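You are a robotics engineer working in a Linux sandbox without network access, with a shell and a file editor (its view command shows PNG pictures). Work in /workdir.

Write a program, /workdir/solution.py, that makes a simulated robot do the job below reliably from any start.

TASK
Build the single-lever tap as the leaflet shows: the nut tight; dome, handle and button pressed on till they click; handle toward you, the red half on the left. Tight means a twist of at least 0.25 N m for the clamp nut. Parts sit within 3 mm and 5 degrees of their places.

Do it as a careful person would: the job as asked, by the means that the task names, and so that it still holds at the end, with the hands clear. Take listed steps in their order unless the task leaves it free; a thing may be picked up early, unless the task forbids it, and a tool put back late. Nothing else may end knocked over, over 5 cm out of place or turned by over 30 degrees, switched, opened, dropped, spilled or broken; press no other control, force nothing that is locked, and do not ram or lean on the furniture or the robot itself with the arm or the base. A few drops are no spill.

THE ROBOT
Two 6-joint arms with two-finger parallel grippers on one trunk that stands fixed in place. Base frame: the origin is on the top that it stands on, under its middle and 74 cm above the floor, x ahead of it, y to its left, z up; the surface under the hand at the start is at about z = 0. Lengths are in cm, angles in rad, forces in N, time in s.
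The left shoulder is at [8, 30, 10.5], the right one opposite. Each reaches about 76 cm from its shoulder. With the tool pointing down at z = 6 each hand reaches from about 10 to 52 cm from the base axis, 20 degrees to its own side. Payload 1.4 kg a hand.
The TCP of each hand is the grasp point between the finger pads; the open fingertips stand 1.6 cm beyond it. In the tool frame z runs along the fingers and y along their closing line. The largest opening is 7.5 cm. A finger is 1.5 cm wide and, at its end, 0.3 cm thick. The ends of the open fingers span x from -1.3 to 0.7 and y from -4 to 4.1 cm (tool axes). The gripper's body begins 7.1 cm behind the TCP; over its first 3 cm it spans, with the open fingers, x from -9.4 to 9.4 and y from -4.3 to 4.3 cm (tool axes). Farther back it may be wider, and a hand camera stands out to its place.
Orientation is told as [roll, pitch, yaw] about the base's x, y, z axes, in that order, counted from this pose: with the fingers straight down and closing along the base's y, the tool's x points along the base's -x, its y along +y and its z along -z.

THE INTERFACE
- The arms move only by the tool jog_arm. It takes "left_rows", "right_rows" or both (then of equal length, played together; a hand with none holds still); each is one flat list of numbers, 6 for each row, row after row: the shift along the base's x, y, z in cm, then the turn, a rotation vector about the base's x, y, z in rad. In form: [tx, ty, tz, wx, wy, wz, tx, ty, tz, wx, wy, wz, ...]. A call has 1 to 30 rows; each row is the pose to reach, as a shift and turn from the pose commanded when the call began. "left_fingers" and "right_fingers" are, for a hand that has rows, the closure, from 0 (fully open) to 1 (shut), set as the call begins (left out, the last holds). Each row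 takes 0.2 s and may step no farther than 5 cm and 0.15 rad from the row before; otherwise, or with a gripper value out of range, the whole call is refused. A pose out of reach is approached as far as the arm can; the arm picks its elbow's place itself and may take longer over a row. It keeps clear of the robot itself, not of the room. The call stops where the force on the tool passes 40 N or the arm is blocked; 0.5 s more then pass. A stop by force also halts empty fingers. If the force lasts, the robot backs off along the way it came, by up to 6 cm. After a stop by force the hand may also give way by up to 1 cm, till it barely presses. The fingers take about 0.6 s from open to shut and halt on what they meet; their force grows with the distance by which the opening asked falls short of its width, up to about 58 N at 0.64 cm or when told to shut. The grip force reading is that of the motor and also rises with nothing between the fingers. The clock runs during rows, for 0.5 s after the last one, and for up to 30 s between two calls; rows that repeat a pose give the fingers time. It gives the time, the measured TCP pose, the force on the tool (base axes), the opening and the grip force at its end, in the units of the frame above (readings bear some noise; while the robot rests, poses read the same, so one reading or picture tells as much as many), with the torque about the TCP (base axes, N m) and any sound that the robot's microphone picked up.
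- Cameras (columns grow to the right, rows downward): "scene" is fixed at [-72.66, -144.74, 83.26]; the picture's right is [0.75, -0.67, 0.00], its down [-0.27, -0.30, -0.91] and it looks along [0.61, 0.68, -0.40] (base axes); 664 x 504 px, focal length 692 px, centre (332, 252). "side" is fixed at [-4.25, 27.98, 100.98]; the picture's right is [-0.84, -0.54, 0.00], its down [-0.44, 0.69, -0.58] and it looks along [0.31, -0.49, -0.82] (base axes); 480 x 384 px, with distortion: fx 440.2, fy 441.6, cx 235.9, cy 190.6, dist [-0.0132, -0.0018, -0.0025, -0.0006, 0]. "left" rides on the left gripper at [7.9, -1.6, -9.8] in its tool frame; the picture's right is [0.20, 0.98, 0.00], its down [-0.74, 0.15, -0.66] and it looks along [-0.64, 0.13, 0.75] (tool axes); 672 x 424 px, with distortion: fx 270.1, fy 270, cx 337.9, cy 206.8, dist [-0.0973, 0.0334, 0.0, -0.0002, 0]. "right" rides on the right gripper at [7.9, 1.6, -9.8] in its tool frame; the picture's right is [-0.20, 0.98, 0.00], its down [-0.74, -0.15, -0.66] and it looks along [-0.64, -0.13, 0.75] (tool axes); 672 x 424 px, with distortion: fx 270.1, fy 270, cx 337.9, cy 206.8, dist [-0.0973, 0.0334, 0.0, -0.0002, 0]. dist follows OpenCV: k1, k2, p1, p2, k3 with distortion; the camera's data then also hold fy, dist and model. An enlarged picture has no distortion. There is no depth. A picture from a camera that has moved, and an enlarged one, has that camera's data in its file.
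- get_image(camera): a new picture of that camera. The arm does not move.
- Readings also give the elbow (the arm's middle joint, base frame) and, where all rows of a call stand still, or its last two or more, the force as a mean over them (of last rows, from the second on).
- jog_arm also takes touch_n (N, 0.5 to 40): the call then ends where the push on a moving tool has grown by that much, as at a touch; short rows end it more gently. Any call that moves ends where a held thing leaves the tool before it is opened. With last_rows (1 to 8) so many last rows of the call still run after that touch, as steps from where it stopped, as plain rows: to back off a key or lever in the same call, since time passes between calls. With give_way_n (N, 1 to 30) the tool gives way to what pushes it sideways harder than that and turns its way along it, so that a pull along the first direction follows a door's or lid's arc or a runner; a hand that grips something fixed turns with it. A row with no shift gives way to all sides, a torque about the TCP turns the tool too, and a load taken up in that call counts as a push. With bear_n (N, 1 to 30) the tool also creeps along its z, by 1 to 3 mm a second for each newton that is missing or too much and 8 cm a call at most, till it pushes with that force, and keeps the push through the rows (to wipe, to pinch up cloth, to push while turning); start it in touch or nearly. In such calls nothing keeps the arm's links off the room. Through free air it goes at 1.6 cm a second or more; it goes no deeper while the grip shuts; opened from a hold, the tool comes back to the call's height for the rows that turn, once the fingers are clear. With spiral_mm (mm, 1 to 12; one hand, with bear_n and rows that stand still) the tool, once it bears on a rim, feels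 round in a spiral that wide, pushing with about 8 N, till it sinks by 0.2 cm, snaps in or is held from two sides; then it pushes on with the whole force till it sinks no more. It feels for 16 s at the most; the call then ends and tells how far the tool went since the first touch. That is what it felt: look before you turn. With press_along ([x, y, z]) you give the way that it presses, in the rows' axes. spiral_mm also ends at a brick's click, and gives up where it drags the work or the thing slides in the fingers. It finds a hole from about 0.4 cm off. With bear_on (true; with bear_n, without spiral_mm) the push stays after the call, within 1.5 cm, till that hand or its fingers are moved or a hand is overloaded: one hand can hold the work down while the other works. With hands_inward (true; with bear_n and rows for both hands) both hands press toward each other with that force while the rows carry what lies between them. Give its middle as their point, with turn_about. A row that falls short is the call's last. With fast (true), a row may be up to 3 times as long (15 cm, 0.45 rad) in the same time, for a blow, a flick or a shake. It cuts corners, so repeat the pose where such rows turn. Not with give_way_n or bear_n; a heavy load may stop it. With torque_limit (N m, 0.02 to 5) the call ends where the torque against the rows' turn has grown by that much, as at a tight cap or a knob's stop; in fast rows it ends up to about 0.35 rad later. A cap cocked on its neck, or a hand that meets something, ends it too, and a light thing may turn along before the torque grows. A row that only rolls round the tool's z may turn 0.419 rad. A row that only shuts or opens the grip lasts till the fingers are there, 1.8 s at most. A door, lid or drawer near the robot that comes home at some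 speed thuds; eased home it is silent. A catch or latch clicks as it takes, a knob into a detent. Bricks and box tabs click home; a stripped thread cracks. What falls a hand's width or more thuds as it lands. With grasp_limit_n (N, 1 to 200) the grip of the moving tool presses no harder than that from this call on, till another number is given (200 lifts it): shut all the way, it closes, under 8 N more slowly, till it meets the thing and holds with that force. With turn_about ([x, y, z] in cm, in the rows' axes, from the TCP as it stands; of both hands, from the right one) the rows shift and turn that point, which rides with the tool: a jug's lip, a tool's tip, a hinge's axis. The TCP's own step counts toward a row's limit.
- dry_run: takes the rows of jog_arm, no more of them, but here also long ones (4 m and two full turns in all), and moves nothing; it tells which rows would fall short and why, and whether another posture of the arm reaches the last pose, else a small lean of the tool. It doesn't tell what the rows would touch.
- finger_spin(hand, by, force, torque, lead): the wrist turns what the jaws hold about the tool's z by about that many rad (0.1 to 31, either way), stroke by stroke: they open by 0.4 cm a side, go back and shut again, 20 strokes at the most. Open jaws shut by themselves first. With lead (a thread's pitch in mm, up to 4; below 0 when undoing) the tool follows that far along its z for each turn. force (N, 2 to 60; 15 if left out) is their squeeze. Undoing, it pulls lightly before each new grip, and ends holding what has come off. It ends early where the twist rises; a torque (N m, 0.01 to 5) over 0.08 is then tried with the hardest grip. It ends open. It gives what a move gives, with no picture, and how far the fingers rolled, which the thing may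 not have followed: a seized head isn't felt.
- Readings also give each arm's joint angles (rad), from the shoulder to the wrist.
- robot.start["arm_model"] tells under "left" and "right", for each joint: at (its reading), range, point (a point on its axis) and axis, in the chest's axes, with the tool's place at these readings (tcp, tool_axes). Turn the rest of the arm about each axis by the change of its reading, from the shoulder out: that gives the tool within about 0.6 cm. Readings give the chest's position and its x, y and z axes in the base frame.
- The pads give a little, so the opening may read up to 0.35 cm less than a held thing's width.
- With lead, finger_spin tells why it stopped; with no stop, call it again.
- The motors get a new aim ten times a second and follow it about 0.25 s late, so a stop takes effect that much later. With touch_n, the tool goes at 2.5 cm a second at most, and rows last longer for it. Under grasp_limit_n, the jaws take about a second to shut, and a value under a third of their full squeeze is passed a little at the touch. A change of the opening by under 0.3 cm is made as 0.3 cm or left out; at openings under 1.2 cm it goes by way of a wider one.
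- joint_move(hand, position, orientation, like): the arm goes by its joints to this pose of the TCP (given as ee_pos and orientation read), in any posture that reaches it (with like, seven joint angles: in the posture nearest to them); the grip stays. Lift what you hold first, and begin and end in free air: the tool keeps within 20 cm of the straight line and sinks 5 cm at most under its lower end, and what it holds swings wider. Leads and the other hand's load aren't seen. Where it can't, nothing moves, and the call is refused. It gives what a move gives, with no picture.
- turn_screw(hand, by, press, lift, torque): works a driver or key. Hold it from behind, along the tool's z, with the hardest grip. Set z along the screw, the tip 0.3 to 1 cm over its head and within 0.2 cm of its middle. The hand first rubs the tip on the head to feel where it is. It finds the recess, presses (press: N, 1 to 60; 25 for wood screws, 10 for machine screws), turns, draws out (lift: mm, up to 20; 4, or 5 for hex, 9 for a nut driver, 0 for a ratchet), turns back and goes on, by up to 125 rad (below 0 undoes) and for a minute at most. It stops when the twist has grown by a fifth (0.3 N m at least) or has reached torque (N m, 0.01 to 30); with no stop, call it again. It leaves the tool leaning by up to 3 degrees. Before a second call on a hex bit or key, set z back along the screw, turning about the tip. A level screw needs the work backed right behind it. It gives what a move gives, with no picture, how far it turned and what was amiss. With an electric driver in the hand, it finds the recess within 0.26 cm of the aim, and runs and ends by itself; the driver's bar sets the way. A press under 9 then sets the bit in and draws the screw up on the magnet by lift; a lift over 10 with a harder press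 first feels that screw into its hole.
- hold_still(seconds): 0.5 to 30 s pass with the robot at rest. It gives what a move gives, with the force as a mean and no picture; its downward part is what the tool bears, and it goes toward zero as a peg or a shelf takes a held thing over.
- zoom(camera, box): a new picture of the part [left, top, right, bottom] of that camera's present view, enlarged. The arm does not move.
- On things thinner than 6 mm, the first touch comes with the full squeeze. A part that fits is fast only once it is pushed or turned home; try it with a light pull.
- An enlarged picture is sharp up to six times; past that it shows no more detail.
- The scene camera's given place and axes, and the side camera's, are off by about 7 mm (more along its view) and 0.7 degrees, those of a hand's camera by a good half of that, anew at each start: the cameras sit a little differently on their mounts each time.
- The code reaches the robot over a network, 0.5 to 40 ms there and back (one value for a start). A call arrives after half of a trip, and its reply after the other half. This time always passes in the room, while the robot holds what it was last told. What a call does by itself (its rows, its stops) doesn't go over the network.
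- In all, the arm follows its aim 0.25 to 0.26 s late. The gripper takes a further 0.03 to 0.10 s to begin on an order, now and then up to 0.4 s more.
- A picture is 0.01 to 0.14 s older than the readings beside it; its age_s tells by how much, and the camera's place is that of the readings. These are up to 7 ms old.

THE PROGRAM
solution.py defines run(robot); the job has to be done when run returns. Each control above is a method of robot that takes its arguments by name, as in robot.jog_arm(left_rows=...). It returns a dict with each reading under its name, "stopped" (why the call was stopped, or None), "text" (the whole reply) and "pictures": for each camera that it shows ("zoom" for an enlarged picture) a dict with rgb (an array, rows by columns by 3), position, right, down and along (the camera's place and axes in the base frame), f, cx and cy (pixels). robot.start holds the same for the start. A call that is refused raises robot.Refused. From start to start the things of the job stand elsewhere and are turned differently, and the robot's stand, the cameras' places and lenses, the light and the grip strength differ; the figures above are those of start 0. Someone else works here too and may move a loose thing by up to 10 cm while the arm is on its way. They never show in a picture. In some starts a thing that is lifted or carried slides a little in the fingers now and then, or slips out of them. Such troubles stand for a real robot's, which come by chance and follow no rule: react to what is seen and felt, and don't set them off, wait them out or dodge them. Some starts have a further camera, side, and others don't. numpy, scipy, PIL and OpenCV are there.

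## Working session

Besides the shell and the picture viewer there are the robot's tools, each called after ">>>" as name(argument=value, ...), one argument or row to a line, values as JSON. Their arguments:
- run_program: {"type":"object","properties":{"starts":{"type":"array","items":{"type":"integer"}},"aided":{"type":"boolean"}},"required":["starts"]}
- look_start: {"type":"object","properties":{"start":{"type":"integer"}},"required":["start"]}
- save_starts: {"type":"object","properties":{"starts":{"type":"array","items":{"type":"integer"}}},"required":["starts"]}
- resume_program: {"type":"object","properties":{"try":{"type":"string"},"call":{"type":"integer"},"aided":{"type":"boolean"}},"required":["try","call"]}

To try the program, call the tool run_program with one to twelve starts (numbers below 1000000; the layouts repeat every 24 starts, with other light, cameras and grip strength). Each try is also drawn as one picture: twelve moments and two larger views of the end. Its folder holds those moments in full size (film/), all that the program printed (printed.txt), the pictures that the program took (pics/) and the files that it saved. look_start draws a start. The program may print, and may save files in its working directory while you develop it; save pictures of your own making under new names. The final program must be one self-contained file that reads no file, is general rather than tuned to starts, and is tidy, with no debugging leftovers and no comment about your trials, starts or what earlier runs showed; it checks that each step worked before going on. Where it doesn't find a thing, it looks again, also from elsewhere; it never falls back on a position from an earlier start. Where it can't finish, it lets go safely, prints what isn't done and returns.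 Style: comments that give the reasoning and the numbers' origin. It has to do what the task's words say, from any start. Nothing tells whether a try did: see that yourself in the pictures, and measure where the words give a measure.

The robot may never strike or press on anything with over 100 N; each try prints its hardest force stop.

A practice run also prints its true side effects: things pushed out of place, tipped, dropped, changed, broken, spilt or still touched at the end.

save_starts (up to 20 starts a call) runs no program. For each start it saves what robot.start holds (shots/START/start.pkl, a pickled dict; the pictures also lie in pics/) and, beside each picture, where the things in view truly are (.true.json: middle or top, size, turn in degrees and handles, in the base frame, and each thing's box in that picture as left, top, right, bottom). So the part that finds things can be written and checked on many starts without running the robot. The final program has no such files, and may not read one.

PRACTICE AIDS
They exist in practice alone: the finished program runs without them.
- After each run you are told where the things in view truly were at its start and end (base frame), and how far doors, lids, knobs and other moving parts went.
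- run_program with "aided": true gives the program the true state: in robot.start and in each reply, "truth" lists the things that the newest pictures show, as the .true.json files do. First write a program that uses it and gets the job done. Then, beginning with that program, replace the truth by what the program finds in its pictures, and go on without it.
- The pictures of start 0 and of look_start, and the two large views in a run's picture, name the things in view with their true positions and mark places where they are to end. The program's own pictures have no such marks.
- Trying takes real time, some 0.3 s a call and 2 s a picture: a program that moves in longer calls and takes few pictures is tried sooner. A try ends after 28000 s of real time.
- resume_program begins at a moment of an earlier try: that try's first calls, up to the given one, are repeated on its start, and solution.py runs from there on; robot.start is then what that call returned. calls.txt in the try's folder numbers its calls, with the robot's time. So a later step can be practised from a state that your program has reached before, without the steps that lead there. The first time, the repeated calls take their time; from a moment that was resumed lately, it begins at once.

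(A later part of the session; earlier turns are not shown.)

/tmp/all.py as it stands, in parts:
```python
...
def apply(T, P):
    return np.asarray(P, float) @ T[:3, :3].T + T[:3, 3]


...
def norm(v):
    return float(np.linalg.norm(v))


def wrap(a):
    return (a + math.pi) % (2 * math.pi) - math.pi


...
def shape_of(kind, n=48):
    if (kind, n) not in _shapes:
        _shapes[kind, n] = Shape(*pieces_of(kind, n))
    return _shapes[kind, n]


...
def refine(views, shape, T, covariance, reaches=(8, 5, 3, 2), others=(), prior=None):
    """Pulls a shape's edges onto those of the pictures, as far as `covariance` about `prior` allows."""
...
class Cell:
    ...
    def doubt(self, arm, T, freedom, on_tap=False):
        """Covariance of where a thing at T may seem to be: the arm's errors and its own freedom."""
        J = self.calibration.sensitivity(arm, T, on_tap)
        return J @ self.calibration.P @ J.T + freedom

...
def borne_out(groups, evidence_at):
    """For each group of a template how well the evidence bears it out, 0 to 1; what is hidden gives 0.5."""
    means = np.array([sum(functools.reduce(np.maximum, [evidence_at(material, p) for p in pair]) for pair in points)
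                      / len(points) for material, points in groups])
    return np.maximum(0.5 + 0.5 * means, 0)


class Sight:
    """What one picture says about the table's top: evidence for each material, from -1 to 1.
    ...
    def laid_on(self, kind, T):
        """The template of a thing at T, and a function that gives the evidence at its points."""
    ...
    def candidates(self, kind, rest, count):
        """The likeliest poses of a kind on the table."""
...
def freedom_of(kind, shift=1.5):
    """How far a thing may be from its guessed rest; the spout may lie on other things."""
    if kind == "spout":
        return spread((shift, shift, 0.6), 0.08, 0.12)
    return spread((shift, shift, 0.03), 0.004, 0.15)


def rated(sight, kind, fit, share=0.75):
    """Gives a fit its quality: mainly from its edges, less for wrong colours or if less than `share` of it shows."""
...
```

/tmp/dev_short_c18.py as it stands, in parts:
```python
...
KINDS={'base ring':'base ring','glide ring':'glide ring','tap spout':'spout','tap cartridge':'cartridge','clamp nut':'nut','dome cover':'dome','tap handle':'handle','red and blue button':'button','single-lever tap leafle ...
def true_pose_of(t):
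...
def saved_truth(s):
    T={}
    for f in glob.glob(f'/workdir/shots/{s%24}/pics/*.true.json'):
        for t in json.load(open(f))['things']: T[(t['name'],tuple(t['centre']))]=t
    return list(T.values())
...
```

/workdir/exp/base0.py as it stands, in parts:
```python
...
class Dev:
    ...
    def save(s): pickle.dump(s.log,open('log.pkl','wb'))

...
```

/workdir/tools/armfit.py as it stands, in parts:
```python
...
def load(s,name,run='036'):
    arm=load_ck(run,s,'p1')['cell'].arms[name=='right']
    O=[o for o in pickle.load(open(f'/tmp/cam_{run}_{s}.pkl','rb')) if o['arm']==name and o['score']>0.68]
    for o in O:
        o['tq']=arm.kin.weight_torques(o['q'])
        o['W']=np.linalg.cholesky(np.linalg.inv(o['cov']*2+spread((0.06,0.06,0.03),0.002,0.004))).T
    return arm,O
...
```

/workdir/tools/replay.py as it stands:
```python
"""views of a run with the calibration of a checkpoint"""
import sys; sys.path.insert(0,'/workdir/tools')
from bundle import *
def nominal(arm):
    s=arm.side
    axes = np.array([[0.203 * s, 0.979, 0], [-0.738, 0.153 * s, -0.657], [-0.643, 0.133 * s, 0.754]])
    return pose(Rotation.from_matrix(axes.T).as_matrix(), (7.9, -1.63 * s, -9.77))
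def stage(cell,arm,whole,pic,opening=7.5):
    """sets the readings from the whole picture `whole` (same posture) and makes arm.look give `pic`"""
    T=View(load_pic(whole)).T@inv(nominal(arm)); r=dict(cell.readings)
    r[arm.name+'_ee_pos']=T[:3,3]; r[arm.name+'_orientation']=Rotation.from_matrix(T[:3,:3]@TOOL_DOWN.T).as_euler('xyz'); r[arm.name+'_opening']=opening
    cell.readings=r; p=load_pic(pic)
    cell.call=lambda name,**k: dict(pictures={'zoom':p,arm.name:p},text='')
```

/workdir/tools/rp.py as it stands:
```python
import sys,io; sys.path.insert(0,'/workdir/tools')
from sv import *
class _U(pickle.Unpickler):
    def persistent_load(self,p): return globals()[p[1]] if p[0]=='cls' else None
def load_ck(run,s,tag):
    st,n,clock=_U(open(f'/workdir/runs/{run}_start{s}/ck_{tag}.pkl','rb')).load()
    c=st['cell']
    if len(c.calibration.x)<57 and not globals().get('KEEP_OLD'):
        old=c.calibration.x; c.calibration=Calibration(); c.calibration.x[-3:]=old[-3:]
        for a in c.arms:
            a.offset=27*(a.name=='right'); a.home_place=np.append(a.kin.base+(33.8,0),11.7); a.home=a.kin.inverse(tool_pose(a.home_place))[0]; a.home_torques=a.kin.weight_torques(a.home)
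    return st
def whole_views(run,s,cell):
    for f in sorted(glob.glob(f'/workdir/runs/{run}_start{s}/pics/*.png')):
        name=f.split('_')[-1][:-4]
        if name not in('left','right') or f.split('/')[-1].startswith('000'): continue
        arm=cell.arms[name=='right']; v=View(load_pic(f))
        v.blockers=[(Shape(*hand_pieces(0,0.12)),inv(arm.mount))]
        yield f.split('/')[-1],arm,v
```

>>> run_program(
  starts=[7026,61,62,2022,6010,6034,5010,46,47,58,54,56],
)

```text
start 7026: the program ran to its end; ended at 61 s after 49 calls; force stops 0; side effects: none; picture: runs/055_start7026/film.png
truly, at the start (base frame, cm): base ring middle [43.5, -16.3, 0.6], turned -155.0 degrees; glide ring middle [71.4, 8.9, 1.8], turned -81.0 degrees; tap spout middle [42.8, 5.3, 2.6], turned -66.0 degrees; glide ring middle [62.6, 7.5, 1.8], turned -81.0 degrees; tap cartridge middle [29.5, -5.0, 3.0], turned -20.0 degrees; clamp nut middle [33.9, -17.8, 1.3], turned 102.0 degrees; dome cover middle [23.7, 5.5, 1.8], turned -140.0 degrees; tap handle middle [22.9, -18.3, 1.7], turned 158.0 degrees; red and blue button middle [18.2, 16.0, 0.5], turned -83.0 degrees; single-lever tap leaflet middle [46.1, -36.1, 13.3], turned 180.0 degrees; ribbed board middle [67.0, 8.2, 0.8], turned -171.0 degrees; peg board middle [74.5, -14.0, 2.9], turned -180.0 degrees
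truly, at the end (base frame, cm): base ring middle [43.5, -16.3, 0.6], turned -155.0 degrees; glide ring middle [71.4, 8.9, 1.8], turned -81.0 degrees; tap spout middle [42.8, 5.3, 2.6], turned -66.0 degrees; glide ring middle [62.6, 7.5, 1.8], turned -81.0 degrees; tap cartridge middle [29.5, -5.0, 3.0], turned -20.0 degrees; clamp nut middle [33.9, -17.8, 1.3], turned 102.0 degrees; dome cover middle [23.7, 5.5, 1.8], turned -140.0 degrees; tap handle middle [22.9, -18.3, 1.7], turned 158.0 degrees; red and blue button middle [18.2, 16.0, 0.5], turned -83.0 degrees; single-lever tap leaflet middle [46.1, -36.1, 13.3], turned 180.0 degrees
Not done: the base ring isn't fitted; the glide ring isn't fitted; the spout isn't fitted; the glide ring isn't fitted; the cartridge isn't fitted; the nut isn't fitted; the dome isn't fitted; the handle isn't fitted; the button isn't fitted.

start 61: the program ran to its end; ended at 23 s after 32 calls; force stops 0; side effects: none; picture: runs/055_start61/film.png
truly, at the start (base frame, cm): base ring middle [25.7, 3.9, 0.6], turned -47.0 degrees; glide ring middle [30.3, 33.1, 1.8], turned 17.0 degrees; tap spout middle [48.9, 32.2, 3.2], turned -137.0 degrees; glide ring middle [33.0, 24.5, 1.8], turned 17.0 degrees; tap cartridge middle [22.8, -5.7, 3.0], turned -179.0 degrees; clamp nut middle [32.5, -22.0, 1.3], turned -135.0 degrees; dome cover middle [23.9, -13.0, 1.8], turned 47.0 degrees; tap handle middle [43.1, -20.5, 1.7], turned -4.0 degrees; red and blue button middle [34.5, -33.3, 0.5], turned -24.0 degrees; peg board middle [44.4, 28.0, 2.9], turned -87.0 degrees; ribbed board middle [31.6, 28.8, 0.8], turned -73.0 degrees; single-lever tap leaflet middle [61.1, -15.9, 13.3], turned -98.0 degrees
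truly, at the end (base frame, cm): base ring middle [25.7, 3.9, 0.6], turned -47.0 degrees; glide ring middle [30.3, 33.1, 1.8], turned 17.0 degrees; tap spout middle [48.9, 32.2, 3.2], turned -137.0 degrees; glide ring middle [33.0, 24.5, 1.8], turned 17.0 degrees; tap cartridge middle [22.8, -5.7, 3.0], turned -179.0 degrees; clamp nut middle [32.5, -22.0, 1.3], turned -135.0 degrees; dome cover middle [23.9, -13.0, 1.8], turned 47.0 degrees; tap handle middle [43.1, -20.5, 1.7], turned -4.0 degrees; red and blue button middle [34.5, -33.3, 0.5], turned -24.0 degrees; ribbed board middle [31.6, 28.8, 0.8], turned -73.0 degrees; peg board middle [44.4, 28.0, 2.9], turned -87.0 degrees; single-lever tap leaflet middle [61.1, -15.9, 13.3], turned -98.0 degrees
Not done: the base ring isn't fitted; the glide ring isn't fitted; the spout isn't fitted; the glide ring isn't fitted; the cartridge isn't fitted; the nut isn't fitted; the dome isn't fitted; the handle isn't fitted; the button isn't fitted.

start 62: the program ran to its end; ended at 16 s after 26 calls; force stops 0; side effects: none; picture: runs/055_start62/film.png
truly, at the start (base frame, cm): base ring middle [20.5, -16.8, 0.6], turned 155.0 degrees; glide ring middle [14.6, 18.8, 1.8], turned -31.0 degrees; tap spout middle [40.6, 25.7, 2.6], turned -132.0 degrees; glide ring middle [10.0, 11.0, 1.8], turned -31.0 degrees; tap cartridge middle [24.1, -37.1, 3.0], turned 39.0 degrees; clamp nut middle [45.6, -14.6, 1.3], turned 21.0 degrees; dome cover middle [37.9, -28.2, 1.8], turned 165.0 degrees; tap handle middle [54.0, -38.6, 1.7], turned 100.0 degrees; red and blue button middle [43.6, -45.4, 0.5], turned 15.0 degrees; peg board middle [39.5, 22.3, 2.9], turned -60.0 degrees; single-lever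 tap leaflet middle [61.4, -8.5, 13.3], turned -91.0 degrees; ribbed board middle [12.3, 14.9, 0.8], turned -121.0 degrees
truly, at the end (base frame, cm): base ring middle [20.5, -16.8, 0.6], turned 155.0 degrees; glide ring middle [14.6, 18.8, 1.8], turned -31.0 degrees; tap spout middle [40.6, 25.7, 2.6], turned -132.0 degrees; glide ring middle [10.0, 11.0, 1.8], turned -31.0 degrees; tap cartridge middle [24.1, -37.1, 3.0], turned 39.0 degrees; clamp nut middle [45.6, -14.6, 1.3], turned 21.0 degrees; dome cover middle [37.9, -28.2, 1.8], turned 165.0 degrees; tap handle middle [54.0, -38.6, 1.7], turned 100.0 degrees; red and blue button middle [43.6, -45.4, 0.5], turned 15.0 degrees; ribbed board middle [12.3, 14.9, 0.8], turned -121.0 degrees; peg board middle [39.5, 22.3, 2.9], turned -60.0 degrees; single-lever tap leaflet middle [61.4, -8.5, 13.3], turned -91.0 degrees
Not done: the base ring isn't fitted; the glide ring isn't fitted; the spout isn't fitted; the glide ring isn't fitted; the cartridge isn't fitted; the nut isn't fitted; the dome isn't fitted; the handle isn't fitted; the button isn't fitted.

start 2022: the program ran to its end; ended at 21 s after 31 calls; force stops 0; side effects: none; picture: runs/055_start2022/film.png
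truly, at the start (base frame, cm): base ring middle [26.6, 37.3, 0.6], turned 148.0 degrees; glide ring middle [33.1, 58.0, 1.8], turned -6.0 degrees; tap spout middle [21.1, 57.1, 2.6], turned -178.0 degrees; glide ring middle [32.1, 49.0, 1.8], turned -6.0 degrees; tap cartridge middle [14.4, 1.3, 3.0], turned 159.0 degrees; clamp nut middle [25.7, 19.0, 1.3], turned -61.0 degrees; dome cover middle [30.1, -10.7, 1.8], turned -155.0 degrees; tap handle middle [47.5, 21.8, 1.7], turned -73.0 degrees; red and blue button middle [41.6, -7.2, 0.5], turned 12.0 degrees; peg board middle [44.0, 54.5, 2.9], turned -90.0 degrees; ribbed board middle [32.6, 53.5, 0.8], turned -96.0 degrees; single-lever tap leaflet middle [66.2, 12.8, 13.3], turned -91.0 degrees
truly, at the end (base frame, cm): base ring middle [26.6, 37.3, 0.6], turned 148.0 degrees; glide ring middle [33.1, 58.0, 1.8], turned -6.0 degrees; tap spout middle [21.1, 57.1, 2.6], turned -178.0 degrees; glide ring middle [32.1, 49.0, 1.8], turned -6.0 degrees; tap cartridge middle [14.4, 1.3, 3.0], turned 159.0 degrees; clamp nut middle [25.7, 19.0, 1.3], turned -61.0 degrees; dome cover middle [30.1, -10.7, 1.8], turned -155.0 degrees; tap handle middle [47.5, 21.8, 1.7], turned -73.0 degrees; red and blue button middle [41.6, -7.2, 0.5], turned 12.0 degrees; ribbed board middle [32.6, 53.5, 0.8], turned -96.0 degrees; peg board middle [44.0, 54.5, 2.9], turned -90.0 degrees
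Not done: the base ring isn't fitted; the glide ring isn't fitted; the spout isn't fitted; the glide ring isn't fitted; the cartridge isn't fitted; the nut isn't fitted; the dome isn't fitted; the handle isn't fitted; the button isn't fitted.

start 6010: the program ran to its end; ended at 24 s after 34 calls; force stops 0; side effects: none; picture: runs/055_start6010/film.png
truly, at the start (base frame, cm): base ring middle [18.5, 9.9, 0.6], turned 125.0 degrees; glide ring middle [28.7, 19.2, 1.8], turned 1.0 degrees; tap spout middle [48.9, 29.4, 3.2], turned -121.0 degrees; glide ring middle [28.8, 10.2, 1.8], turned 1.0 degrees; tap cartridge middle [23.2, -31.2, 3.0], turned 135.0 degrees; clamp nut middle [53.5, -35.9, 1.3], turned -8.0 degrees; dome cover middle [34.7, -31.1, 1.8], turned 92.0 degrees; tap handle middle [45.1, -14.5, 1.7], turned -17.0 degrees; red and blue button middle [28.2, -14.8, 0.5], turned -109.0 degrees; peg board middle [42.3, 31.6, 2.9], turned -105.0 degrees; ribbed board middle [28.7, 14.7, 0.8], turned -89.0 degrees; single-lever tap leaflet middle [63.3, -4.2, 13.3], turned -85.0 degrees
truly, at the end (base frame, cm): base ring middle [18.5, 9.9, 0.6], turned 125.0 degrees; glide ring middle [28.7, 19.2, 1.8], turned 1.0 degrees; tap spout middle [48.9, 29.4, 3.2], turned -121.0 degrees; glide ring middle [28.8, 10.2, 1.8], turned 1.0 degrees; tap cartridge middle [23.2, -31.2, 3.0], turned 135.0 degrees; clamp nut middle [53.5, -35.9, 1.3], turned -8.0 degrees; dome cover middle [34.7, -31.1, 1.8], turned 92.0 degrees; tap handle middle [45.1, -14.5, 1.7], turned -17.0 degrees; red and blue button middle [28.2, -14.8, 0.5], turned -109.0 degrees; ribbed board middle [28.7, 14.7, 0.8], turned -89.0 degrees; peg board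 middle [42.3, 31.6, 2.9], turned -105.0 degrees
Not done: the base ring isn't fitted; the glide ring isn't fitted; the spout isn't fitted; the glide ring isn't fitted; the cartridge isn't fitted; the nut isn't fitted; the dome isn't fitted; the handle isn't fitted; the button isn't fitted.

start 6034: the program ran to its end; ended at 43 s after 42 calls; force stops 0; side effects: none; picture: runs/055_start6034/film.png
truly, at the start (base frame, cm): base ring middle [18.5, 9.9, 0.6], turned 125.0 degrees; glide ring middle [28.7, 19.2, 1.8], turned 1.0 degrees; tap spout middle [48.9, 29.4, 3.2], turned -121.0 degrees; glide ring middle [28.8, 10.2, 1.8], turned 1.0 degrees; tap cartridge middle [23.2, -31.2, 3.0], turned 135.0 degrees; clamp nut middle [53.5, -35.9, 1.3], turned -8.0 degrees; dome cover middle [34.7, -31.1, 1.8], turned 92.0 degrees; tap handle middle [45.1, -14.5, 1.7], turned -17.0 degrees; red and blue button middle [28.2, -14.8, 0.5], turned -109.0 degrees; peg board middle [42.3, 31.6, 2.9], turned -105.0 degrees; ribbed board middle [28.7, 14.7, 0.8], turned -89.0 degrees; single-lever tap leaflet middle [63.3, -4.2, 13.3], turned -85.0 degrees
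truly, at the end (base frame, cm): base ring middle [18.5, 9.9, 0.6], turned 125.0 degrees; glide ring middle [28.7, 19.2, 1.8], turned 1.0 degrees; tap spout middle [48.9, 29.4, 3.2], turned -121.0 degrees; glide ring middle [28.8, 10.2, 1.8], turned 1.0 degrees; tap cartridge middle [23.2, -31.2, 3.0], turned 135.0 degrees; clamp nut middle [53.5, -35.9, 1.3], turned -8.0 degrees; dome cover middle [34.7, -31.1, 1.8], turned 92.0 degrees; tap handle middle [45.1, -14.5, 1.7], turned -17.0 degrees; red and blue button middle [28.2, -14.8, 0.5], turned -109.0 degrees; peg board middle [42.3, 31.6, 2.9], turned -105.0 degrees; ribbed board middle [28.7, 14.7, 0.8], turned -89.0 degrees
Not done: the base ring isn't fitted; the glide ring isn't fitted; the spout isn't fitted; the glide ring isn't fitted; the cartridge isn't fitted; the nut isn't fitted; the dome isn't fitted; the handle isn't fitted; the button isn't fitted.

start 5010: the program ran to its end; ended at 73 s after 64 calls; force stops 0; side effects: none; picture: runs/055_start5010/film.png
truly, at the start (base frame, cm): base ring middle [43.5, -16.3, 0.6], turned -155.0 degrees; glide ring middle [71.4, 8.9, 1.8], turned -81.0 degrees; tap spout middle [42.8, 5.3, 2.6], turned -66.0 degrees; glide ring middle [62.6, 7.5, 1.8], turned -81.0 degrees; tap cartridge middle [29.5, -5.0, 3.0], turned -20.0 degrees; clamp nut middle [33.9, -17.8, 1.3], turned 102.0 degrees; dome cover middle [23.7, 5.5, 1.8], turned -140.0 degrees; tap handle middle [22.9, -18.3, 1.7], turned 158.0 degrees; red and blue button middle [18.2, 16.0, 0.5], turned -83.0 degrees; single-lever tap leaflet middle [46.1, -36.1, 13.3], turned 180.0 degrees; ribbed board middle [67.0, 8.2, 0.8], turned -171.0 degrees; peg board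 middle [74.5, -14.0, 2.9], turned -180.0 degrees
truly, at the end (base frame, cm): base ring middle [43.5, -16.3, 0.6], turned -155.0 degrees; glide ring middle [71.4, 8.9, 1.8], turned -81.0 degrees; tap spout middle [42.8, 5.3, 2.6], turned -66.0 degrees; glide ring middle [62.6, 7.5, 1.8], turned -81.0 degrees; tap cartridge middle [29.5, -5.0, 3.0], turned -20.0 degrees; clamp nut middle [33.9, -17.8, 1.3], turned 102.0 degrees; dome cover middle [23.7, 5.5, 1.8], turned -140.0 degrees; tap handle middle [22.9, -18.3, 1.7], turned 158.0 degrees; red and blue button middle [18.2, 16.0, 0.5], turned -83.0 degrees; single-lever tap leaflet middle [46.1, -36.1, 13.3], turned 180.0 degrees
Not done: the base ring isn't fitted; the glide ring isn't fitted; the spout isn't fitted; the glide ring isn't fitted; the cartridge isn't fitted; the nut isn't fitted; the dome isn't fitted; the handle isn't fitted; the button isn't fitted.

start 46: the program ran to its end; ended at 29 s after 28 calls; force stops 0; side effects: none; picture: runs/055_start46/film.png
truly, at the start (base frame, cm): base ring middle [45.0, 33.3, 0.6], turned 26.0 degrees; glide ring middle [39.0, 45.8, 1.8], turned -62.0 degrees; tap spout middle [65.1, 39.2, 3.2], turned -145.0 degrees; glide ring middle [31.0, 41.6, 1.8], turned -62.0 degrees; tap cartridge middle [7.2, -11.0, 3.0], turned 104.0 degrees; clamp nut middle [19.3, 23.2, 1.3], turned 143.0 degrees; dome cover middle [17.4, 10.0, 1.8], turned 166.0 degrees; tap handle middle [29.1, 10.8, 1.7], turned -138.0 degrees; red and blue button middle [12.1, -8.6, 0.5], turned -133.0 degrees; ribbed board middle [35.0, 43.7, 0.8], turned -152.0 degrees; peg board middle [62.9, 45.3, 2.9], turned -153.0 degrees; single-lever tap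 leaflet middle [50.5, 1.5, 13.3], turned -130.0 degrees
truly, at the end (base frame, cm): base ring middle [45.0, 33.3, 0.6], turned 26.0 degrees; glide ring middle [39.0, 45.8, 1.8], turned -62.0 degrees; tap spout middle [65.1, 39.2, 3.2], turned -145.0 degrees; glide ring middle [31.0, 41.6, 1.8], turned -62.0 degrees; tap cartridge middle [7.2, -11.0, 3.0], turned 104.0 degrees; clamp nut middle [19.3, 23.2, 1.3], turned 143.0 degrees; dome cover middle [17.4, 10.0, 1.8], turned 166.0 degrees; tap handle middle [29.1, 10.8, 1.7], turned -138.0 degrees; red and blue button middle [12.1, -8.6, 0.5], turned -133.0 degrees; ribbed board middle [35.0, 43.7, 0.8], turned -152.0 degrees; single-lever tap leaflet middle [50.5, 1.5, 13.3], turned -130.0 degrees
Not done: the base ring isn't fitted; the glide ring isn't fitted; the spout isn't fitted; the glide ring isn't fitted; the cartridge isn't fitted; the nut isn't fitted; the dome isn't fitted; the handle isn't fitted; the button isn't fitted.

start 47: the program ran to its end; ended at 35 s after 41 calls; force stops 0; side effects: none; picture: runs/055_start47/film.png
truly, at the start (base frame, cm): base ring middle [27.2, -9.1, 0.6], turned 55.0 degrees; glide ring middle [18.7, 26.1, 1.8], turned 37.0 degrees; tap spout middle [43.3, 27.3, 3.3], turned 6.0 degrees; glide ring middle [24.2, 19.0, 1.8], turned 37.0 degrees; tap cartridge middle [38.8, -27.1, 3.0], turned -70.0 degrees; clamp nut middle [46.2, -21.9, 1.3], turned 71.0 degrees; dome cover middle [29.7, -22.5, 1.8], turned 137.0 degrees; tap handle middle [51.5, -36.9, 1.7], turned -3.0 degrees; red and blue button middle [51.8, -15.3, 0.5], turned 8.0 degrees; peg board middle [46.1, 20.9, 2.9], turned -92.0 degrees; ribbed board middle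 [21.4, 22.6, 0.8], turned -53.0 degrees; single-lever tap leaflet middle [65.6, -4.0, 13.3], turned -87.0 degrees
truly, at the end (base frame, cm): base ring middle [27.2, -9.1, 0.6], turned 55.0 degrees; glide ring middle [18.7, 26.1, 1.8], turned 37.0 degrees; tap spout middle [43.3, 27.3, 3.3], turned 6.0 degrees; glide ring middle [24.2, 19.0, 1.8], turned 37.0 degrees; tap cartridge middle [38.8, -27.1, 3.0], turned -70.0 degrees; clamp nut middle [46.2, -21.9, 1.3], turned 71.0 degrees; dome cover middle [29.7, -22.5, 1.8], turned 137.0 degrees; tap handle middle [51.5, -36.9, 1.7], turned -3.0 degrees; red and blue button middle [51.8, -15.3, 0.5], turned 8.0 degrees; ribbed board middle [21.4, 22.6, 0.8], turned -53.0 degrees; peg board middle [46.1, 20.9, 2.9], turned -92.0 degrees
Not done: the base ring isn't fitted; the glide ring isn't fitted; the spout isn't fitted; the glide ring isn't fitted; the cartridge isn't fitted; the nut isn't fitted; the dome isn't fitted; the handle isn't fitted; the button isn't fitted.

start 58: the program ran to its end; ended at 21 s after 28 calls; force stops 0; side effects: none; picture: runs/055_start58/film.png
truly, at the start (base frame, cm): base ring middle [18.5, 9.9, 0.6], turned 125.0 degrees; glide ring middle [28.7, 19.2, 1.8], turned 1.0 degrees; tap spout middle [48.9, 29.4, 3.2], turned -121.0 degrees; glide ring middle [28.8, 10.2, 1.8], turned 1.0 degrees; tap cartridge middle [23.2, -31.2, 3.0], turned 135.0 degrees; clamp nut middle [53.5, -35.9, 1.3], turned -8.0 degrees; dome cover middle [34.7, -31.1, 1.8], turned 92.0 degrees; tap handle middle [45.1, -14.5, 1.7], turned -17.0 degrees; red and blue button middle [28.2, -14.8, 0.5], turned -109.0 degrees; peg board middle [42.3, 31.6, 2.9],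 turned -105.0 degrees; ribbed board middle [28.7, 14.7, 0.8], turned -89.0 degrees; single-lever tap leaflet middle [63.3, -4.2, 13.3], turned -85.0 degrees
truly, at the end (base frame, cm): base ring middle [18.5, 9.9, 0.6], turned 125.0 degrees; glide ring middle [28.7, 19.2, 1.8], turned 1.0 degrees; tap spout middle [48.9, 29.4, 3.2], turned -121.0 degrees; glide ring middle [28.8, 10.2, 1.8], turned 1.0 degrees; tap cartridge middle [23.2, -31.2, 3.0], turned 135.0 degrees; clamp nut middle [53.5, -35.9, 1.3], turned -8.0 degrees; dome cover middle [34.7, -31.1, 1.8], turned 92.0 degrees; tap handle middle [45.1, -14.5, 1.7], turned -17.0 degrees; red and blue button middle [28.2, -14.8, 0.5], turned -109.0 degrees; ribbed board middle [28.7, 14.7, 0.8], turned -89.0 degrees; peg board middle [42.3, 31.6, 2.9], turned -105.0 degrees
Not done: the base ring isn't fitted; the glide ring isn't fitted; the spout isn't fitted; the glide ring isn't fitted; the cartridge isn't fitted; the nut isn't fitted; the dome isn't fitted; the handle isn't fitted; the button isn't fitted.

start 54: the program ran to its end; ended at 32 s after 39 calls; force stops 0; side effects: none; picture: runs/055_start54/film.png
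truly, at the start (base frame, cm): base ring middle [26.6, 37.3, 0.6], turned 148.0 degrees; glide ring middle [33.1, 58.0, 1.8], turned -6.0 degrees; tap spout middle [21.1, 57.1, 2.6], turned -178.0 degrees; glide ring middle [32.1, 49.0, 1.8], turned -6.0 degrees; tap cartridge middle [14.4, 1.3, 3.0], turned 159.0 degrees; clamp nut middle [25.7, 19.0, 1.3], turned -61.0 degrees; dome cover middle [30.1, -10.7, 1.8], turned -155.0 degrees; tap handle middle [47.5, 21.8, 1.7], turned -73.0 degrees; red and blue button middle [41.6, -7.2, 0.5], turned 12.0 degrees; peg board middle [44.0, 54.5, 2.9], turned -90.0 degrees; ribbed board middle [32.6, 53.5, 0.8], turned -96.0 degrees; single-lever tap leaflet middle [66.2, 12.8, 13.3], turned -91.0 degrees
truly, at the end (base frame, cm): base ring middle [26.6, 37.3, 0.6], turned 148.0 degrees; glide ring middle [33.1, 58.0, 1.8], turned -6.0 degrees; tap spout middle [21.1, 57.1, 2.6], turned -178.0 degrees; glide ring middle [32.1, 49.0, 1.8], turned -6.0 degrees; tap cartridge middle [14.4, 1.3, 3.0], turned 159.0 degrees; clamp nut middle [25.7, 19.0, 1.3], turned -61.0 degrees; dome cover middle [30.1, -10.7, 1.8], turned -155.0 degrees; tap handle middle [47.5, 21.8, 1.7], turned -73.0 degrees; red and blue button middle [41.6, -7.2, 0.5], turned 12.0 degrees; ribbed board middle [32.6, 53.5, 0.8], turned -96.0 degrees; peg board middle [44.0, 54.5, 2.9], turned -90.0 degrees
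Not done: the base ring isn't fitted; the glide ring isn't fitted; the spout isn't fitted; the glide ring isn't fitted; the cartridge isn't fitted; the nut isn't fitted; the dome isn't fitted; the handle isn't fitted; the button isn't fitted.

start 56: the program ran to its end; ended at 40 s after 42 calls; force stops 0; side effects: none; picture: runs/055_start56/film.png
truly, at the start (base frame, cm): base ring middle [52.1, 20.3, 0.6], turned 135.0 degrees; glide ring middle [38.5, 51.0, 1.8], turned -16.0 degrees; tap spout middle [65.6, 30.3, 2.6], turned -61.0 degrees; glide ring middle [36.0, 42.4, 1.8], turned -16.0 degrees; tap cartridge middle [25.8, 5.4, 3.0], turned 69.0 degrees; clamp nut middle [43.3, 14.4, 1.3], turned 148.0 degrees; dome cover middle [15.8, 13.6, 1.8], turned 6.0 degrees; tap handle middle [38.5, 30.3, 1.7], turned -41.0 degrees; red and blue button middle [18.1, -7.2, 0.5], turned -168.0 degrees; ribbed board middle [37.3, 46.7, 0.8], turned -106.0 degrees; peg board middle [65.7, 34.7, 2.9], turned -128.0 degrees; single-lever tap leaflet middle [54.0, -1.5, 13.3], turned -136.0 degrees
truly, at the end (base frame, cm): base ring middle [52.1, 20.3, 0.6], turned 135.0 degrees; glide ring middle [38.5, 51.0, 1.8], turned -16.0 degrees; tap spout middle [65.6, 30.3, 2.6], turned -61.0 degrees; glide ring middle [36.0, 42.4, 1.8], turned -16.0 degrees; tap cartridge middle [25.8, 5.4, 3.0], turned 69.0 degrees; clamp nut middle [43.3, 14.4, 1.3], turned 148.0 degrees; dome cover middle [15.8, 13.6, 1.8], turned 6.0 degrees; tap handle middle [38.5, 30.3, 1.7], turned -41.0 degrees; red and blue button middle [18.1, -7.2, 0.5], turned -168.0 degrees; ribbed board middle [37.3, 46.7, 0.8], turned -106.0 degrees; single-lever tap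 leaflet middle [54.0, -1.5, 13.3], turned -136.0 degrees; peg board middle [65.7, 34.7, 2.9], turned -128.0 degrees
Not done: the base ring isn't fitted; the glide ring isn't fitted; the spout isn't fitted; the glide ring isn't fitted; the cartridge isn't fitted; the nut isn't fitted; the dome isn't fitted; the handle isn't fitted; the button isn't fitted.
```

```bash
cd /workdir; cp /tmp/final_c19b.py solution.py; for s in 7026 61 62 2022 6010 6034 5010 46 47 58 54 56; do echo "== $s"; grep FINAL runs/055_start$s/out.txt | awk '{ if ($0 ~ /spout/ || $0 !~ /q (0\.[7-9]|1\.)/) print }' | cut -d']' -f2 | tr '\n' ';'; echo; done; grep -E "spout|SCAN" runs/055_start7026/out.txt | cut -c1-170; ls runs/055_start7026/*.pkl | wc -l
```

```text
== 7026
 FINAL glide ring q 0.69 off 0.2 yaw 172; FINAL spout q 0.71 off 12.9 yaw 2; FINAL ribbed board q 0.00 ; FINAL glide ring q 0.00 ;
== 61
 FINAL spout q 0.65 off 2.2 yaw -18;
== 62
 FINAL spout q 0.90 off 0.3 yaw 0;
== 2022
 FINAL spout q 0.84 off 0.3 yaw 1; FINAL cartridge q 0.68 off 0.1 yaw 24; FINAL handle q 0.65 off 0.7 yaw 3;
== 6010
 FINAL spout q 0.91 off 0.2 yaw 2;
== 6034
 FINAL spout q 0.78 off 0.4 yaw 1;
== 5010
 FINAL spout q 0.68 off 0.5 yaw -3; FINAL peg board q 0.65 off 0.3 yaw 0; FINAL ribbed board q 0.58 off 2.0 yaw 180; FINAL glide ring q 0.65 off 0.3 yaw 173;
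== 46
 FINAL spout q 0.82 off 0.8 yaw -7;
== 47
 FINAL spout q 0.75 off 2.2 yaw 1; FINAL dome q 0.62 off 0.2 yaw -48; FINAL handle q 0.69 off 0.3 yaw 0;
== 58
 FINAL spout q 0.65 off 2.8 yaw -9;
== 54
 FINAL spout q 0.69 off 0.2 yaw -2; FINAL handle q 0.65 off 0.1 yaw 1;
== 56
 FINAL spout q 0.85 off 0.2 yaw -0;
[5 6s]    offers spout ['0.64/0.63 off 15', '0.55/0.68 off 12']
[6 6s]    fit spout score 0.54 n 194 surprise 0 [ 0.49 -0.14 -0.35  1.81 -0.14 -0.18] col 0.71 share 1.00 EX q 0.55 range 61 off 15.8 yaw -30 o3
[7 6s]    fit spout score 0.53 n 197 surprise 0 [-0.3  -0.75  0.5   1.2  -0.   -0.78] col 0.58 share 1.00 EX q 0.49 range 56 off 12.5 yaw -29 o4
[7 6s] SCAN left [ 0.01 -0.46  1.8   1.45  1.57  0.  ] missing ['base ring', 'glide ring', 'spout', 'cartridge', 'nut', 'dome', 'handle', 'button', 'peg board', 'ribbed b
[14 6s]    offers spout ['0.65/0.73 off 13', '0.58/0.77 off 10']
[15 6s]    fit spout score 0.66 n 178 surprise 0 [-0.92  0.43 -0.04  1.71  0.61  0.58] col 0.62 share 0.85 EX q 0.63 range 65 off 12.0 yaw -11 o12
[16 6s]    fit spout score 0.74 n 126 surprise 2 [ 1.72 -1.8   0.08  0.41 -0.37  0.78] col 0.63 share 0.81 EX q 0.71 range 64 off 12.5 yaw 3 o13
[22 6s] SCAN right [ 0.22 -0.45  1.8   1.45  1.57  0.  ] missing ['glide ring', 'button', 'ribbed board', 'glide ring'] o20
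[24 15s] SCAN right [ 0.6  -0.44  1.79  1.46  1.57  0.01] missing ['glide ring', 'button', 'ribbed board', 'glide ring'] o21
[27 19s] SCAN left [ 0.9  -0.44  1.79  1.46  1.57  0.  ] missing ['glide ring', 'ribbed board', 'glide ring'] o23
[29 22s] SCAN left [ 0.6  -0.44  1.79  1.47  1.57 -0.  ] missing ['glide ring', 'button', 'ribbed board', 'glide ring'] o24
[33 27s] SCAN left [ 0.3  -0.29  1.89  1.49  1.57 -1.6 ] missing ['ribbed board', 'glide ring'] o27
[35 31s] SCAN right [ 1.2  -0.29  1.89  1.48  1.57  0.  ] missing ['ribbed board', 'glide ring'] o28
[37 35s] SCAN left [-0.3  -0.29  1.89  1.49  1.57 -1.6 ] missing ['ribbed board', 'glide ring'] o29
[39 40s] SCAN right [ 0.9  -0.29  1.89  1.49  1.57  1.6 ] missing ['ribbed board', 'glide ring'] o30
[41 43s] SCAN left [-0.89 -0.29  1.89  1.49  1.57 -1.6 ] missing ['ribbed board', 'glide ring'] o31
[43 46s] SCAN left [-1.5  -0.29  1.89  1.49  1.57 -1.6 ] missing ['ribbed board', 'glide ring'] o32
[45 53s] SCAN right [ 1.49 -0.29  1.89  1.48  1.57 -1.6 ] missing ['ribbed board', 'glide ring'] o33
[47 56s] SCAN left [-2.1  -0.29  1.89  1.49  1.57 -1.6 ] missing ['ribbed board', 'glide ring'] o34
[49 61s] SCAN left [-0.31 -0.43  1.79  1.47  1.57 -0.01] missing ['ribbed board', 'glide ring'] o35
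[49 61s] FINAL spout q 0.71 off 12.9 yaw 2
3
```

```bash
cd /workdir; python - <<'E'
from PIL import Image, ImageDraw
import glob,os
d='runs/055_start7026/'
fs=[glob.glob(d+'o%03d_*'%k)[0] for k in (3,4,12,13,20,21)]
m=Image.new('RGB',(672*3,424*2))
for i,f in enumerate(fs):
    im=Image.open(f).convert('RGB'); ImageDraw.Draw(im).text((4,4),f,fill=(255,0,0)); m.paste(im,((i%3)*672,(i//3)*424))
m.save('/tmp/m.png')
E
```

```text
(no output)
```

View /tmp/m.png

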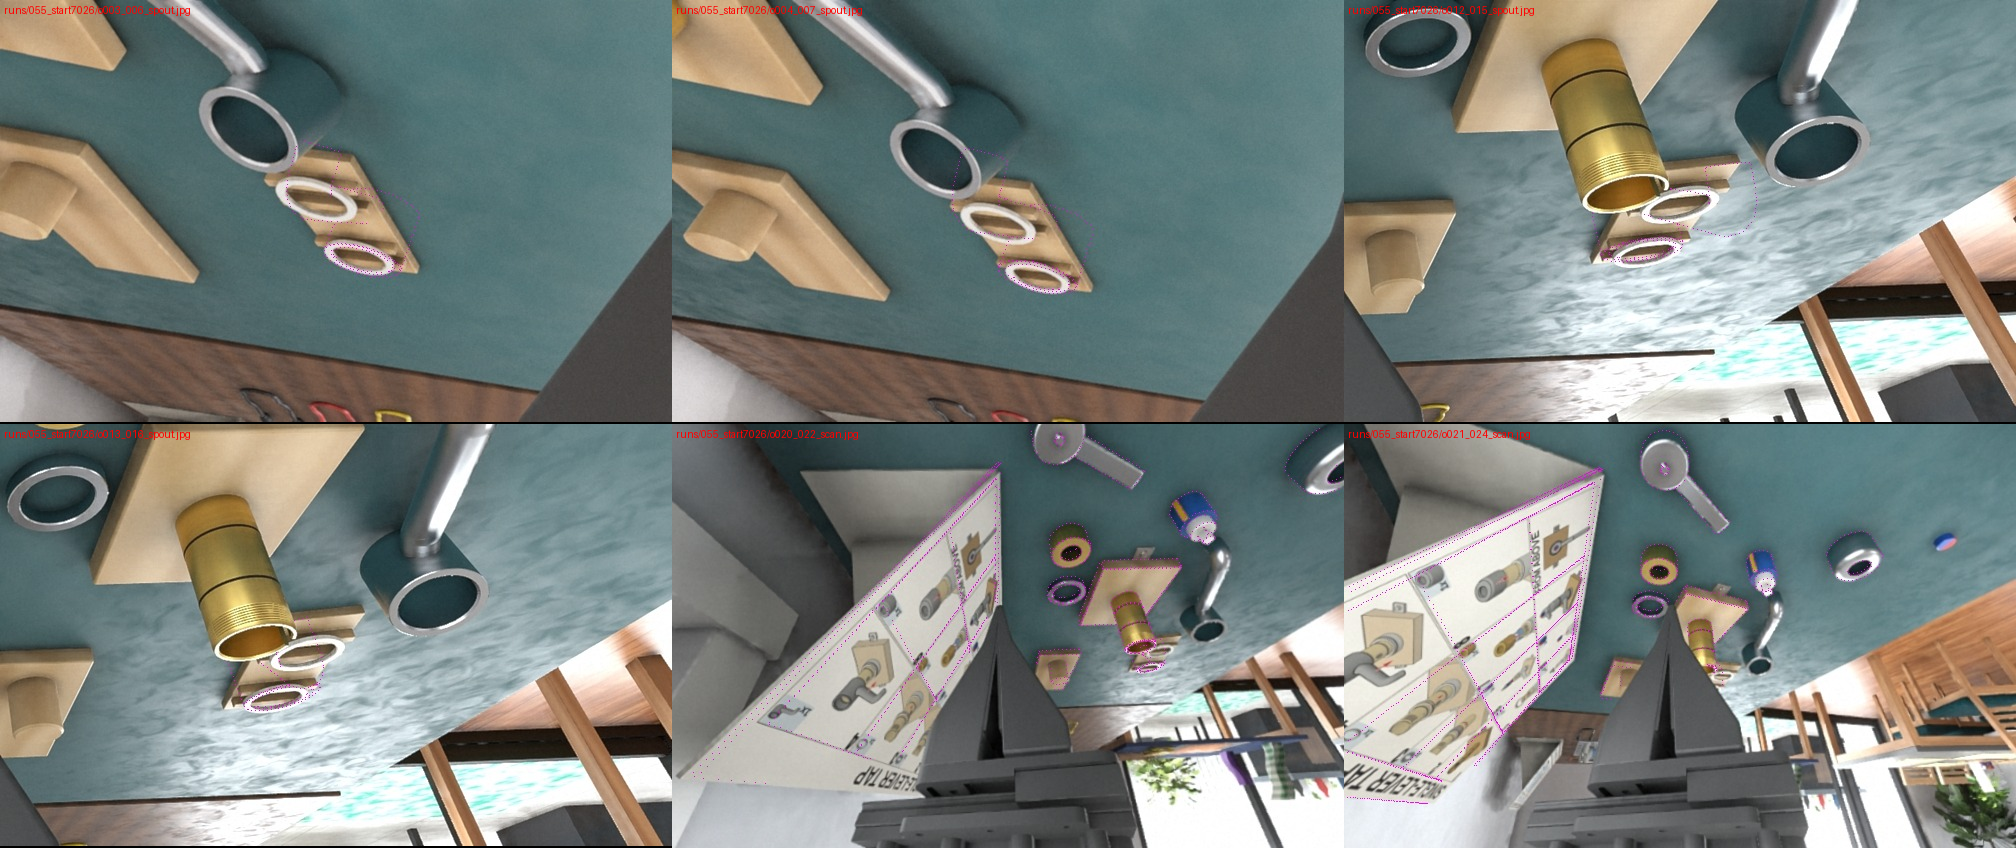

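```bash
cd /workdir; cat > tools/spo.py <<'E'
import sys; sys.path.insert(0,'/workdir/tools')
from replay import *
from rp import _U
def load_sp(f):
    d=_U(open(f,'rb')).load(); s=Sight.__new__(Sight); s.view=d['view']; s.evidence={m:e.astype(np.float32) for m,e in d['evidence'].items()}; s.table_pixels=d['table_pixels']
    cell=d['cell']; return cell,cell.arms[d['arm']=='right'],s,d['rests'],d['bar']
def off(T,s):
    B=[true_pose_of(t) for t in saved_truth(s) if KINDS[t['name']]=='spout'][0]
    c=lambda T: apply(T,(7.6,0,4.5))
    return norm((c(B)-c(T))[:2]), math.degrees(wrap(math.atan2(T[1,0],T[0,0])-math.atan2(B[1,0],B[0,0])))
if __name__=='__main__':
    for f in sorted(glob.glob('/workdir/runs/055_start%s/sp*.pkl'%sys.argv[1])):
        s=int(f.split('start')[1].split('/')[0]); cell,arm,sight,rests,bar=load_sp(f); print(f,arm.name,rests,bar)
        for rest in range(rests):
            for k,T in enumerate(sight.candidates('spout',rest,6)):
                fit=rated(sight,'spout',refine([sight.view],shape_of('spout',24),T,cell.doubt(arm,T,freedom_of('spout')),(10,7,5,3,2)))
                print('  rest',rest,k,'off %.1f %.0f'%off(T,s),'->%.1f %.0f'%off(fit.T,s),'groups',borne_out(*sight.laid_on('spout',T)).round(2),'score %.2f n %d col %.2f q %.2f range %.0f'%(fit.score,fit.count,fit.colour,fit.quality,norm(T[:3,3]-sight.view.eye)))
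E
python tools/spo.py 7026
```

```text
/workdir/runs/055_start7026/sp01.pkl left 4 0.42
  rest 0 0 off 12.5 -24 ->12.4 -21 groups [0.5  0.78 0.8 ] score 0.56 n 202 col 0.68 q 0.55 range 57
  rest 0 1 off 11.3 -39 ->11.3 -41 groups [0.34 0.95 0.94] score 0.43 n 177 col 0.49 q 0.34 range 57
  rest 0 2 off 15.4 -31 ->15.4 -30 groups [0.37 0.79 0.86] score 0.67 n 182 col 0.63 q 0.64 range 60
  rest 0 3 off 31.9 119 ->31.8 116 groups [0.64 0.53 0.66] score 0.71 n 101 col 0.56 q 0.29 range 66
  rest 0 4 off 19.5 149 ->19.4 146 groups [0.77 0.33 0.97] score 0.43 n 225 col 0.44 q 0.24 range 52
  rest 0 5 off 9.6 -129 ->9.5 -128 groups [0.49 0.42 0.74] score 0.24 n 189 col 0.47 q 0.08 range 44
  rest 1 0 off 19.2 149 ->19.3 150 groups [0.8  0.56 0.82] score 0.46 n 183 col 0.66 q 0.45 range 51
  rest 1 1 off 22.5 141 ->22.6 146 groups [0.7  0.54 0.87] score 0.44 n 104 col 0.40 q 0.12 range 54
  rest 1 2 off 19.6 141 ->19.7 147 groups [0.6  0.5  0.83] score 0.51 n 183 col 0.49 q 0.41 range 50
  rest 1 3 off 33.3 111 ->33.0 114 groups [0.64 0.54 0.63] score 0.82 n 81 col 0.44 q 0.29 range 66
  rest 1 4 off 37.0 -77 ->37.1 -73 groups [0.5  0.71 0.67] score 0.58 n 52 col 0.49 q 0.13 range 86
  rest 1 5 off 15.6 -2 ->16.1 -9 groups [0.46 0.42 0.9 ] score 0.58 n 229 col 0.52 q 0.50 range 62
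  rest 2 0 off 22.1 164 ->22.4 165 groups [0.41 0.69 0.75] score 0.46 n 162 col 0.51 q 0.40 range 53
  rest 2 1 off 12.3 6 ->12.5 2 groups [0.57 0.47 0.92] score 0.48 n 253 col 0.51 q 0.41 range 60
  rest 2 2 off 27.0 164 ->27.2 161 groups [0.57 0.36 0.88] score 0.45 n 137 col 0.56 q 0.40 range 57
  rest 2 3 off 44.9 134 ->45.1 134 groups [0.51 0.5  0.69] score 0.33 n 49 col 0.53 q 0.04 range 77
  rest 2 4 off 36.4 126 ->36.4 118 groups [0.45 0.6  0.69] score 0.75 n 88 col 0.49 q 0.36 range 69
  rest 2 5 off 50.2 134 ->49.9 133 groups [0.52 0.5  0.69] score 0.40 n 33 col 0.54 q 0.03 range 82
  rest 3 0 off 21.3 126 ->21.5 129 groups [0.37 0.6  0.76] score 0.52 n 155 col 0.51 q 0.45 range 53
  rest 3 1 off 25.3 134 ->25.3 134 groups [0.49 0.49 0.84] score 0.64 n 104 col 0.56 q 0.58 range 57
  rest 3 2 off 13.4 -24 ->13.8 -24 groups [0.51 0.25 0.97] score 0.34 n 215 col 0.40 q 0.10 range 59
  rest 3 3 off 9.1 164 ->7.5 159 groups [0.5  0.55 0.72] score 0.39 n 245 col 0.53 q 0.16 range 43
  rest 3 4 off 47.1 96 ->46.9 96 groups [0.53 0.5  0.69] score 0.55 n 32 col 0.53 q 0.07 range 79
  rest 3 5 off 26.1 119 ->26.5 118 groups [0.4  0.48 0.83] score 0.55 n 132 col 0.49 q 0.45 range 56
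/workdir/runs/055_start7026/sp02.pkl right 4 0.42
  rest 0 0 off 41.4 -84 ->41.6 -89 groups [1.   0.72 0.66] score 0.21 n 289 col 0.73 q 0.21 range 34
  rest 0 1 off 9.7 -2 ->9.8 0 groups [0.75 0.92 0.72] score 0.55 n 168 col 0.77 q 0.58 range 64
  rest 0 2 off 12.9 -16 ->12.6 -14 groups [0.8  0.78 0.69] score 0.66 n 155 col 0.73 q 0.65 range 65
  rest 0 3 off 46.9 141 ->47.5 140 groups [0.95 0.72 0.63] score 0.22 n 368 col 0.67 q 0.22 range 32
  rest 0 4 off 44.3 -77 ->44.2 -77 groups [0.72 1.   0.57] score 0.21 n 254 col 0.63 q 0.20 range 37
  rest 0 5 off 45.7 119 ->45.2 120 groups [0.96 0.78 0.58] score 0.16 n 347 col 0.63 q 0.15 range 31
  rest 1 0 off 45.7 119 ->45.5 119 groups [1.   0.9  0.65] score 0.14 n 320 col 0.74 q 0.15 range 31
  rest 1 1 off 48.2 134 ->48.5 135 groups [1.   0.82 0.65] score 0.17 n 312 col 0.71 q 0.18 range 32
  rest 1 2 off 40.2 -92 ->39.7 -89 groups [1.   0.67 0.76] score 0.19 n 298 col 0.65 q 0.19 range 35
  rest 1 3 off 43.6 103 ->43.7 106 groups [0.8  1.   0.61] score 0.20 n 282 col 0.70 q 0.20 range 30
  rest 1 4 off 0.9 -2 ->0.7 2 groups [0.85 0.65 0.91] score 0.80 n 277 col 0.90 q 0.87 range 60
  rest 1 5 off 16.8 -77 ->17.0 -78 groups [0.82 0.62 0.67] score 0.61 n 204 col 0.60 q 0.58 range 67
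  rest 2 0 off 46.2 141 ->46.2 141 groups [0.95 0.85 0.53] score 0.16 n 145 col 0.58 q 0.14 range 31
  rest 2 1 off 40.1 -77 ->39.8 -80 groups [1.   0.57 0.7 ] score 0.18 n 234 col 0.71 q 0.18 range 33
  rest 2 2 off 43.1 -61 ->42.6 -59 groups [0.91 0.72 0.56] score 0.13 n 160 col 0.61 q 0.12 range 36
  rest 2 3 off 44.4 126 ->44.2 127 groups [0.8  0.87 0.61] score 0.16 n 196 col 0.62 q 0.15 range 30
  rest 2 4 off 43.6 -92 ->44.3 -93 groups [0.65 0.7  0.73] score 0.13 n 243 col 0.64 q 0.12 range 34
  rest 2 5 off 43.5 -54 ->43.0 -55 groups [0.78 0.85 0.55] score 0.22 n 123 col 0.58 q 0.18 range 39
  rest 3 0 off 40.5 -114 ->40.1 -115 groups [1.   0.6  0.73] score 0.16 n 281 col 0.65 q 0.15 range 34
  rest 3 1 off 43.1 -99 ->42.6 -98 groups [0.7  0.88 0.65] score 0.20 n 185 col 0.63 q 0.19 range 39
  rest 3 2 off 47.4 119 ->47.2 119 groups [1.   0.72 0.53] score 0.12 n 136 col 0.61 q 0.11 range 33
  rest 3 3 off 38.4 -106 ->38.8 -108 groups [0.97 0.58 0.64] score 0.21 n 242 col 0.67 q 0.21 range 33
  rest 3 4 off 44.0 96 ->44.0 96 groups [0.65 0.92 0.57] score 0.09 n 188 col 0.62 q 0.09 range 29
  rest 3 5 off 47.8 111 ->48.1 108 groups [0.85 0.85 0.51] score 0.17 n 242 col 0.58 q 0.15 range 31
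```

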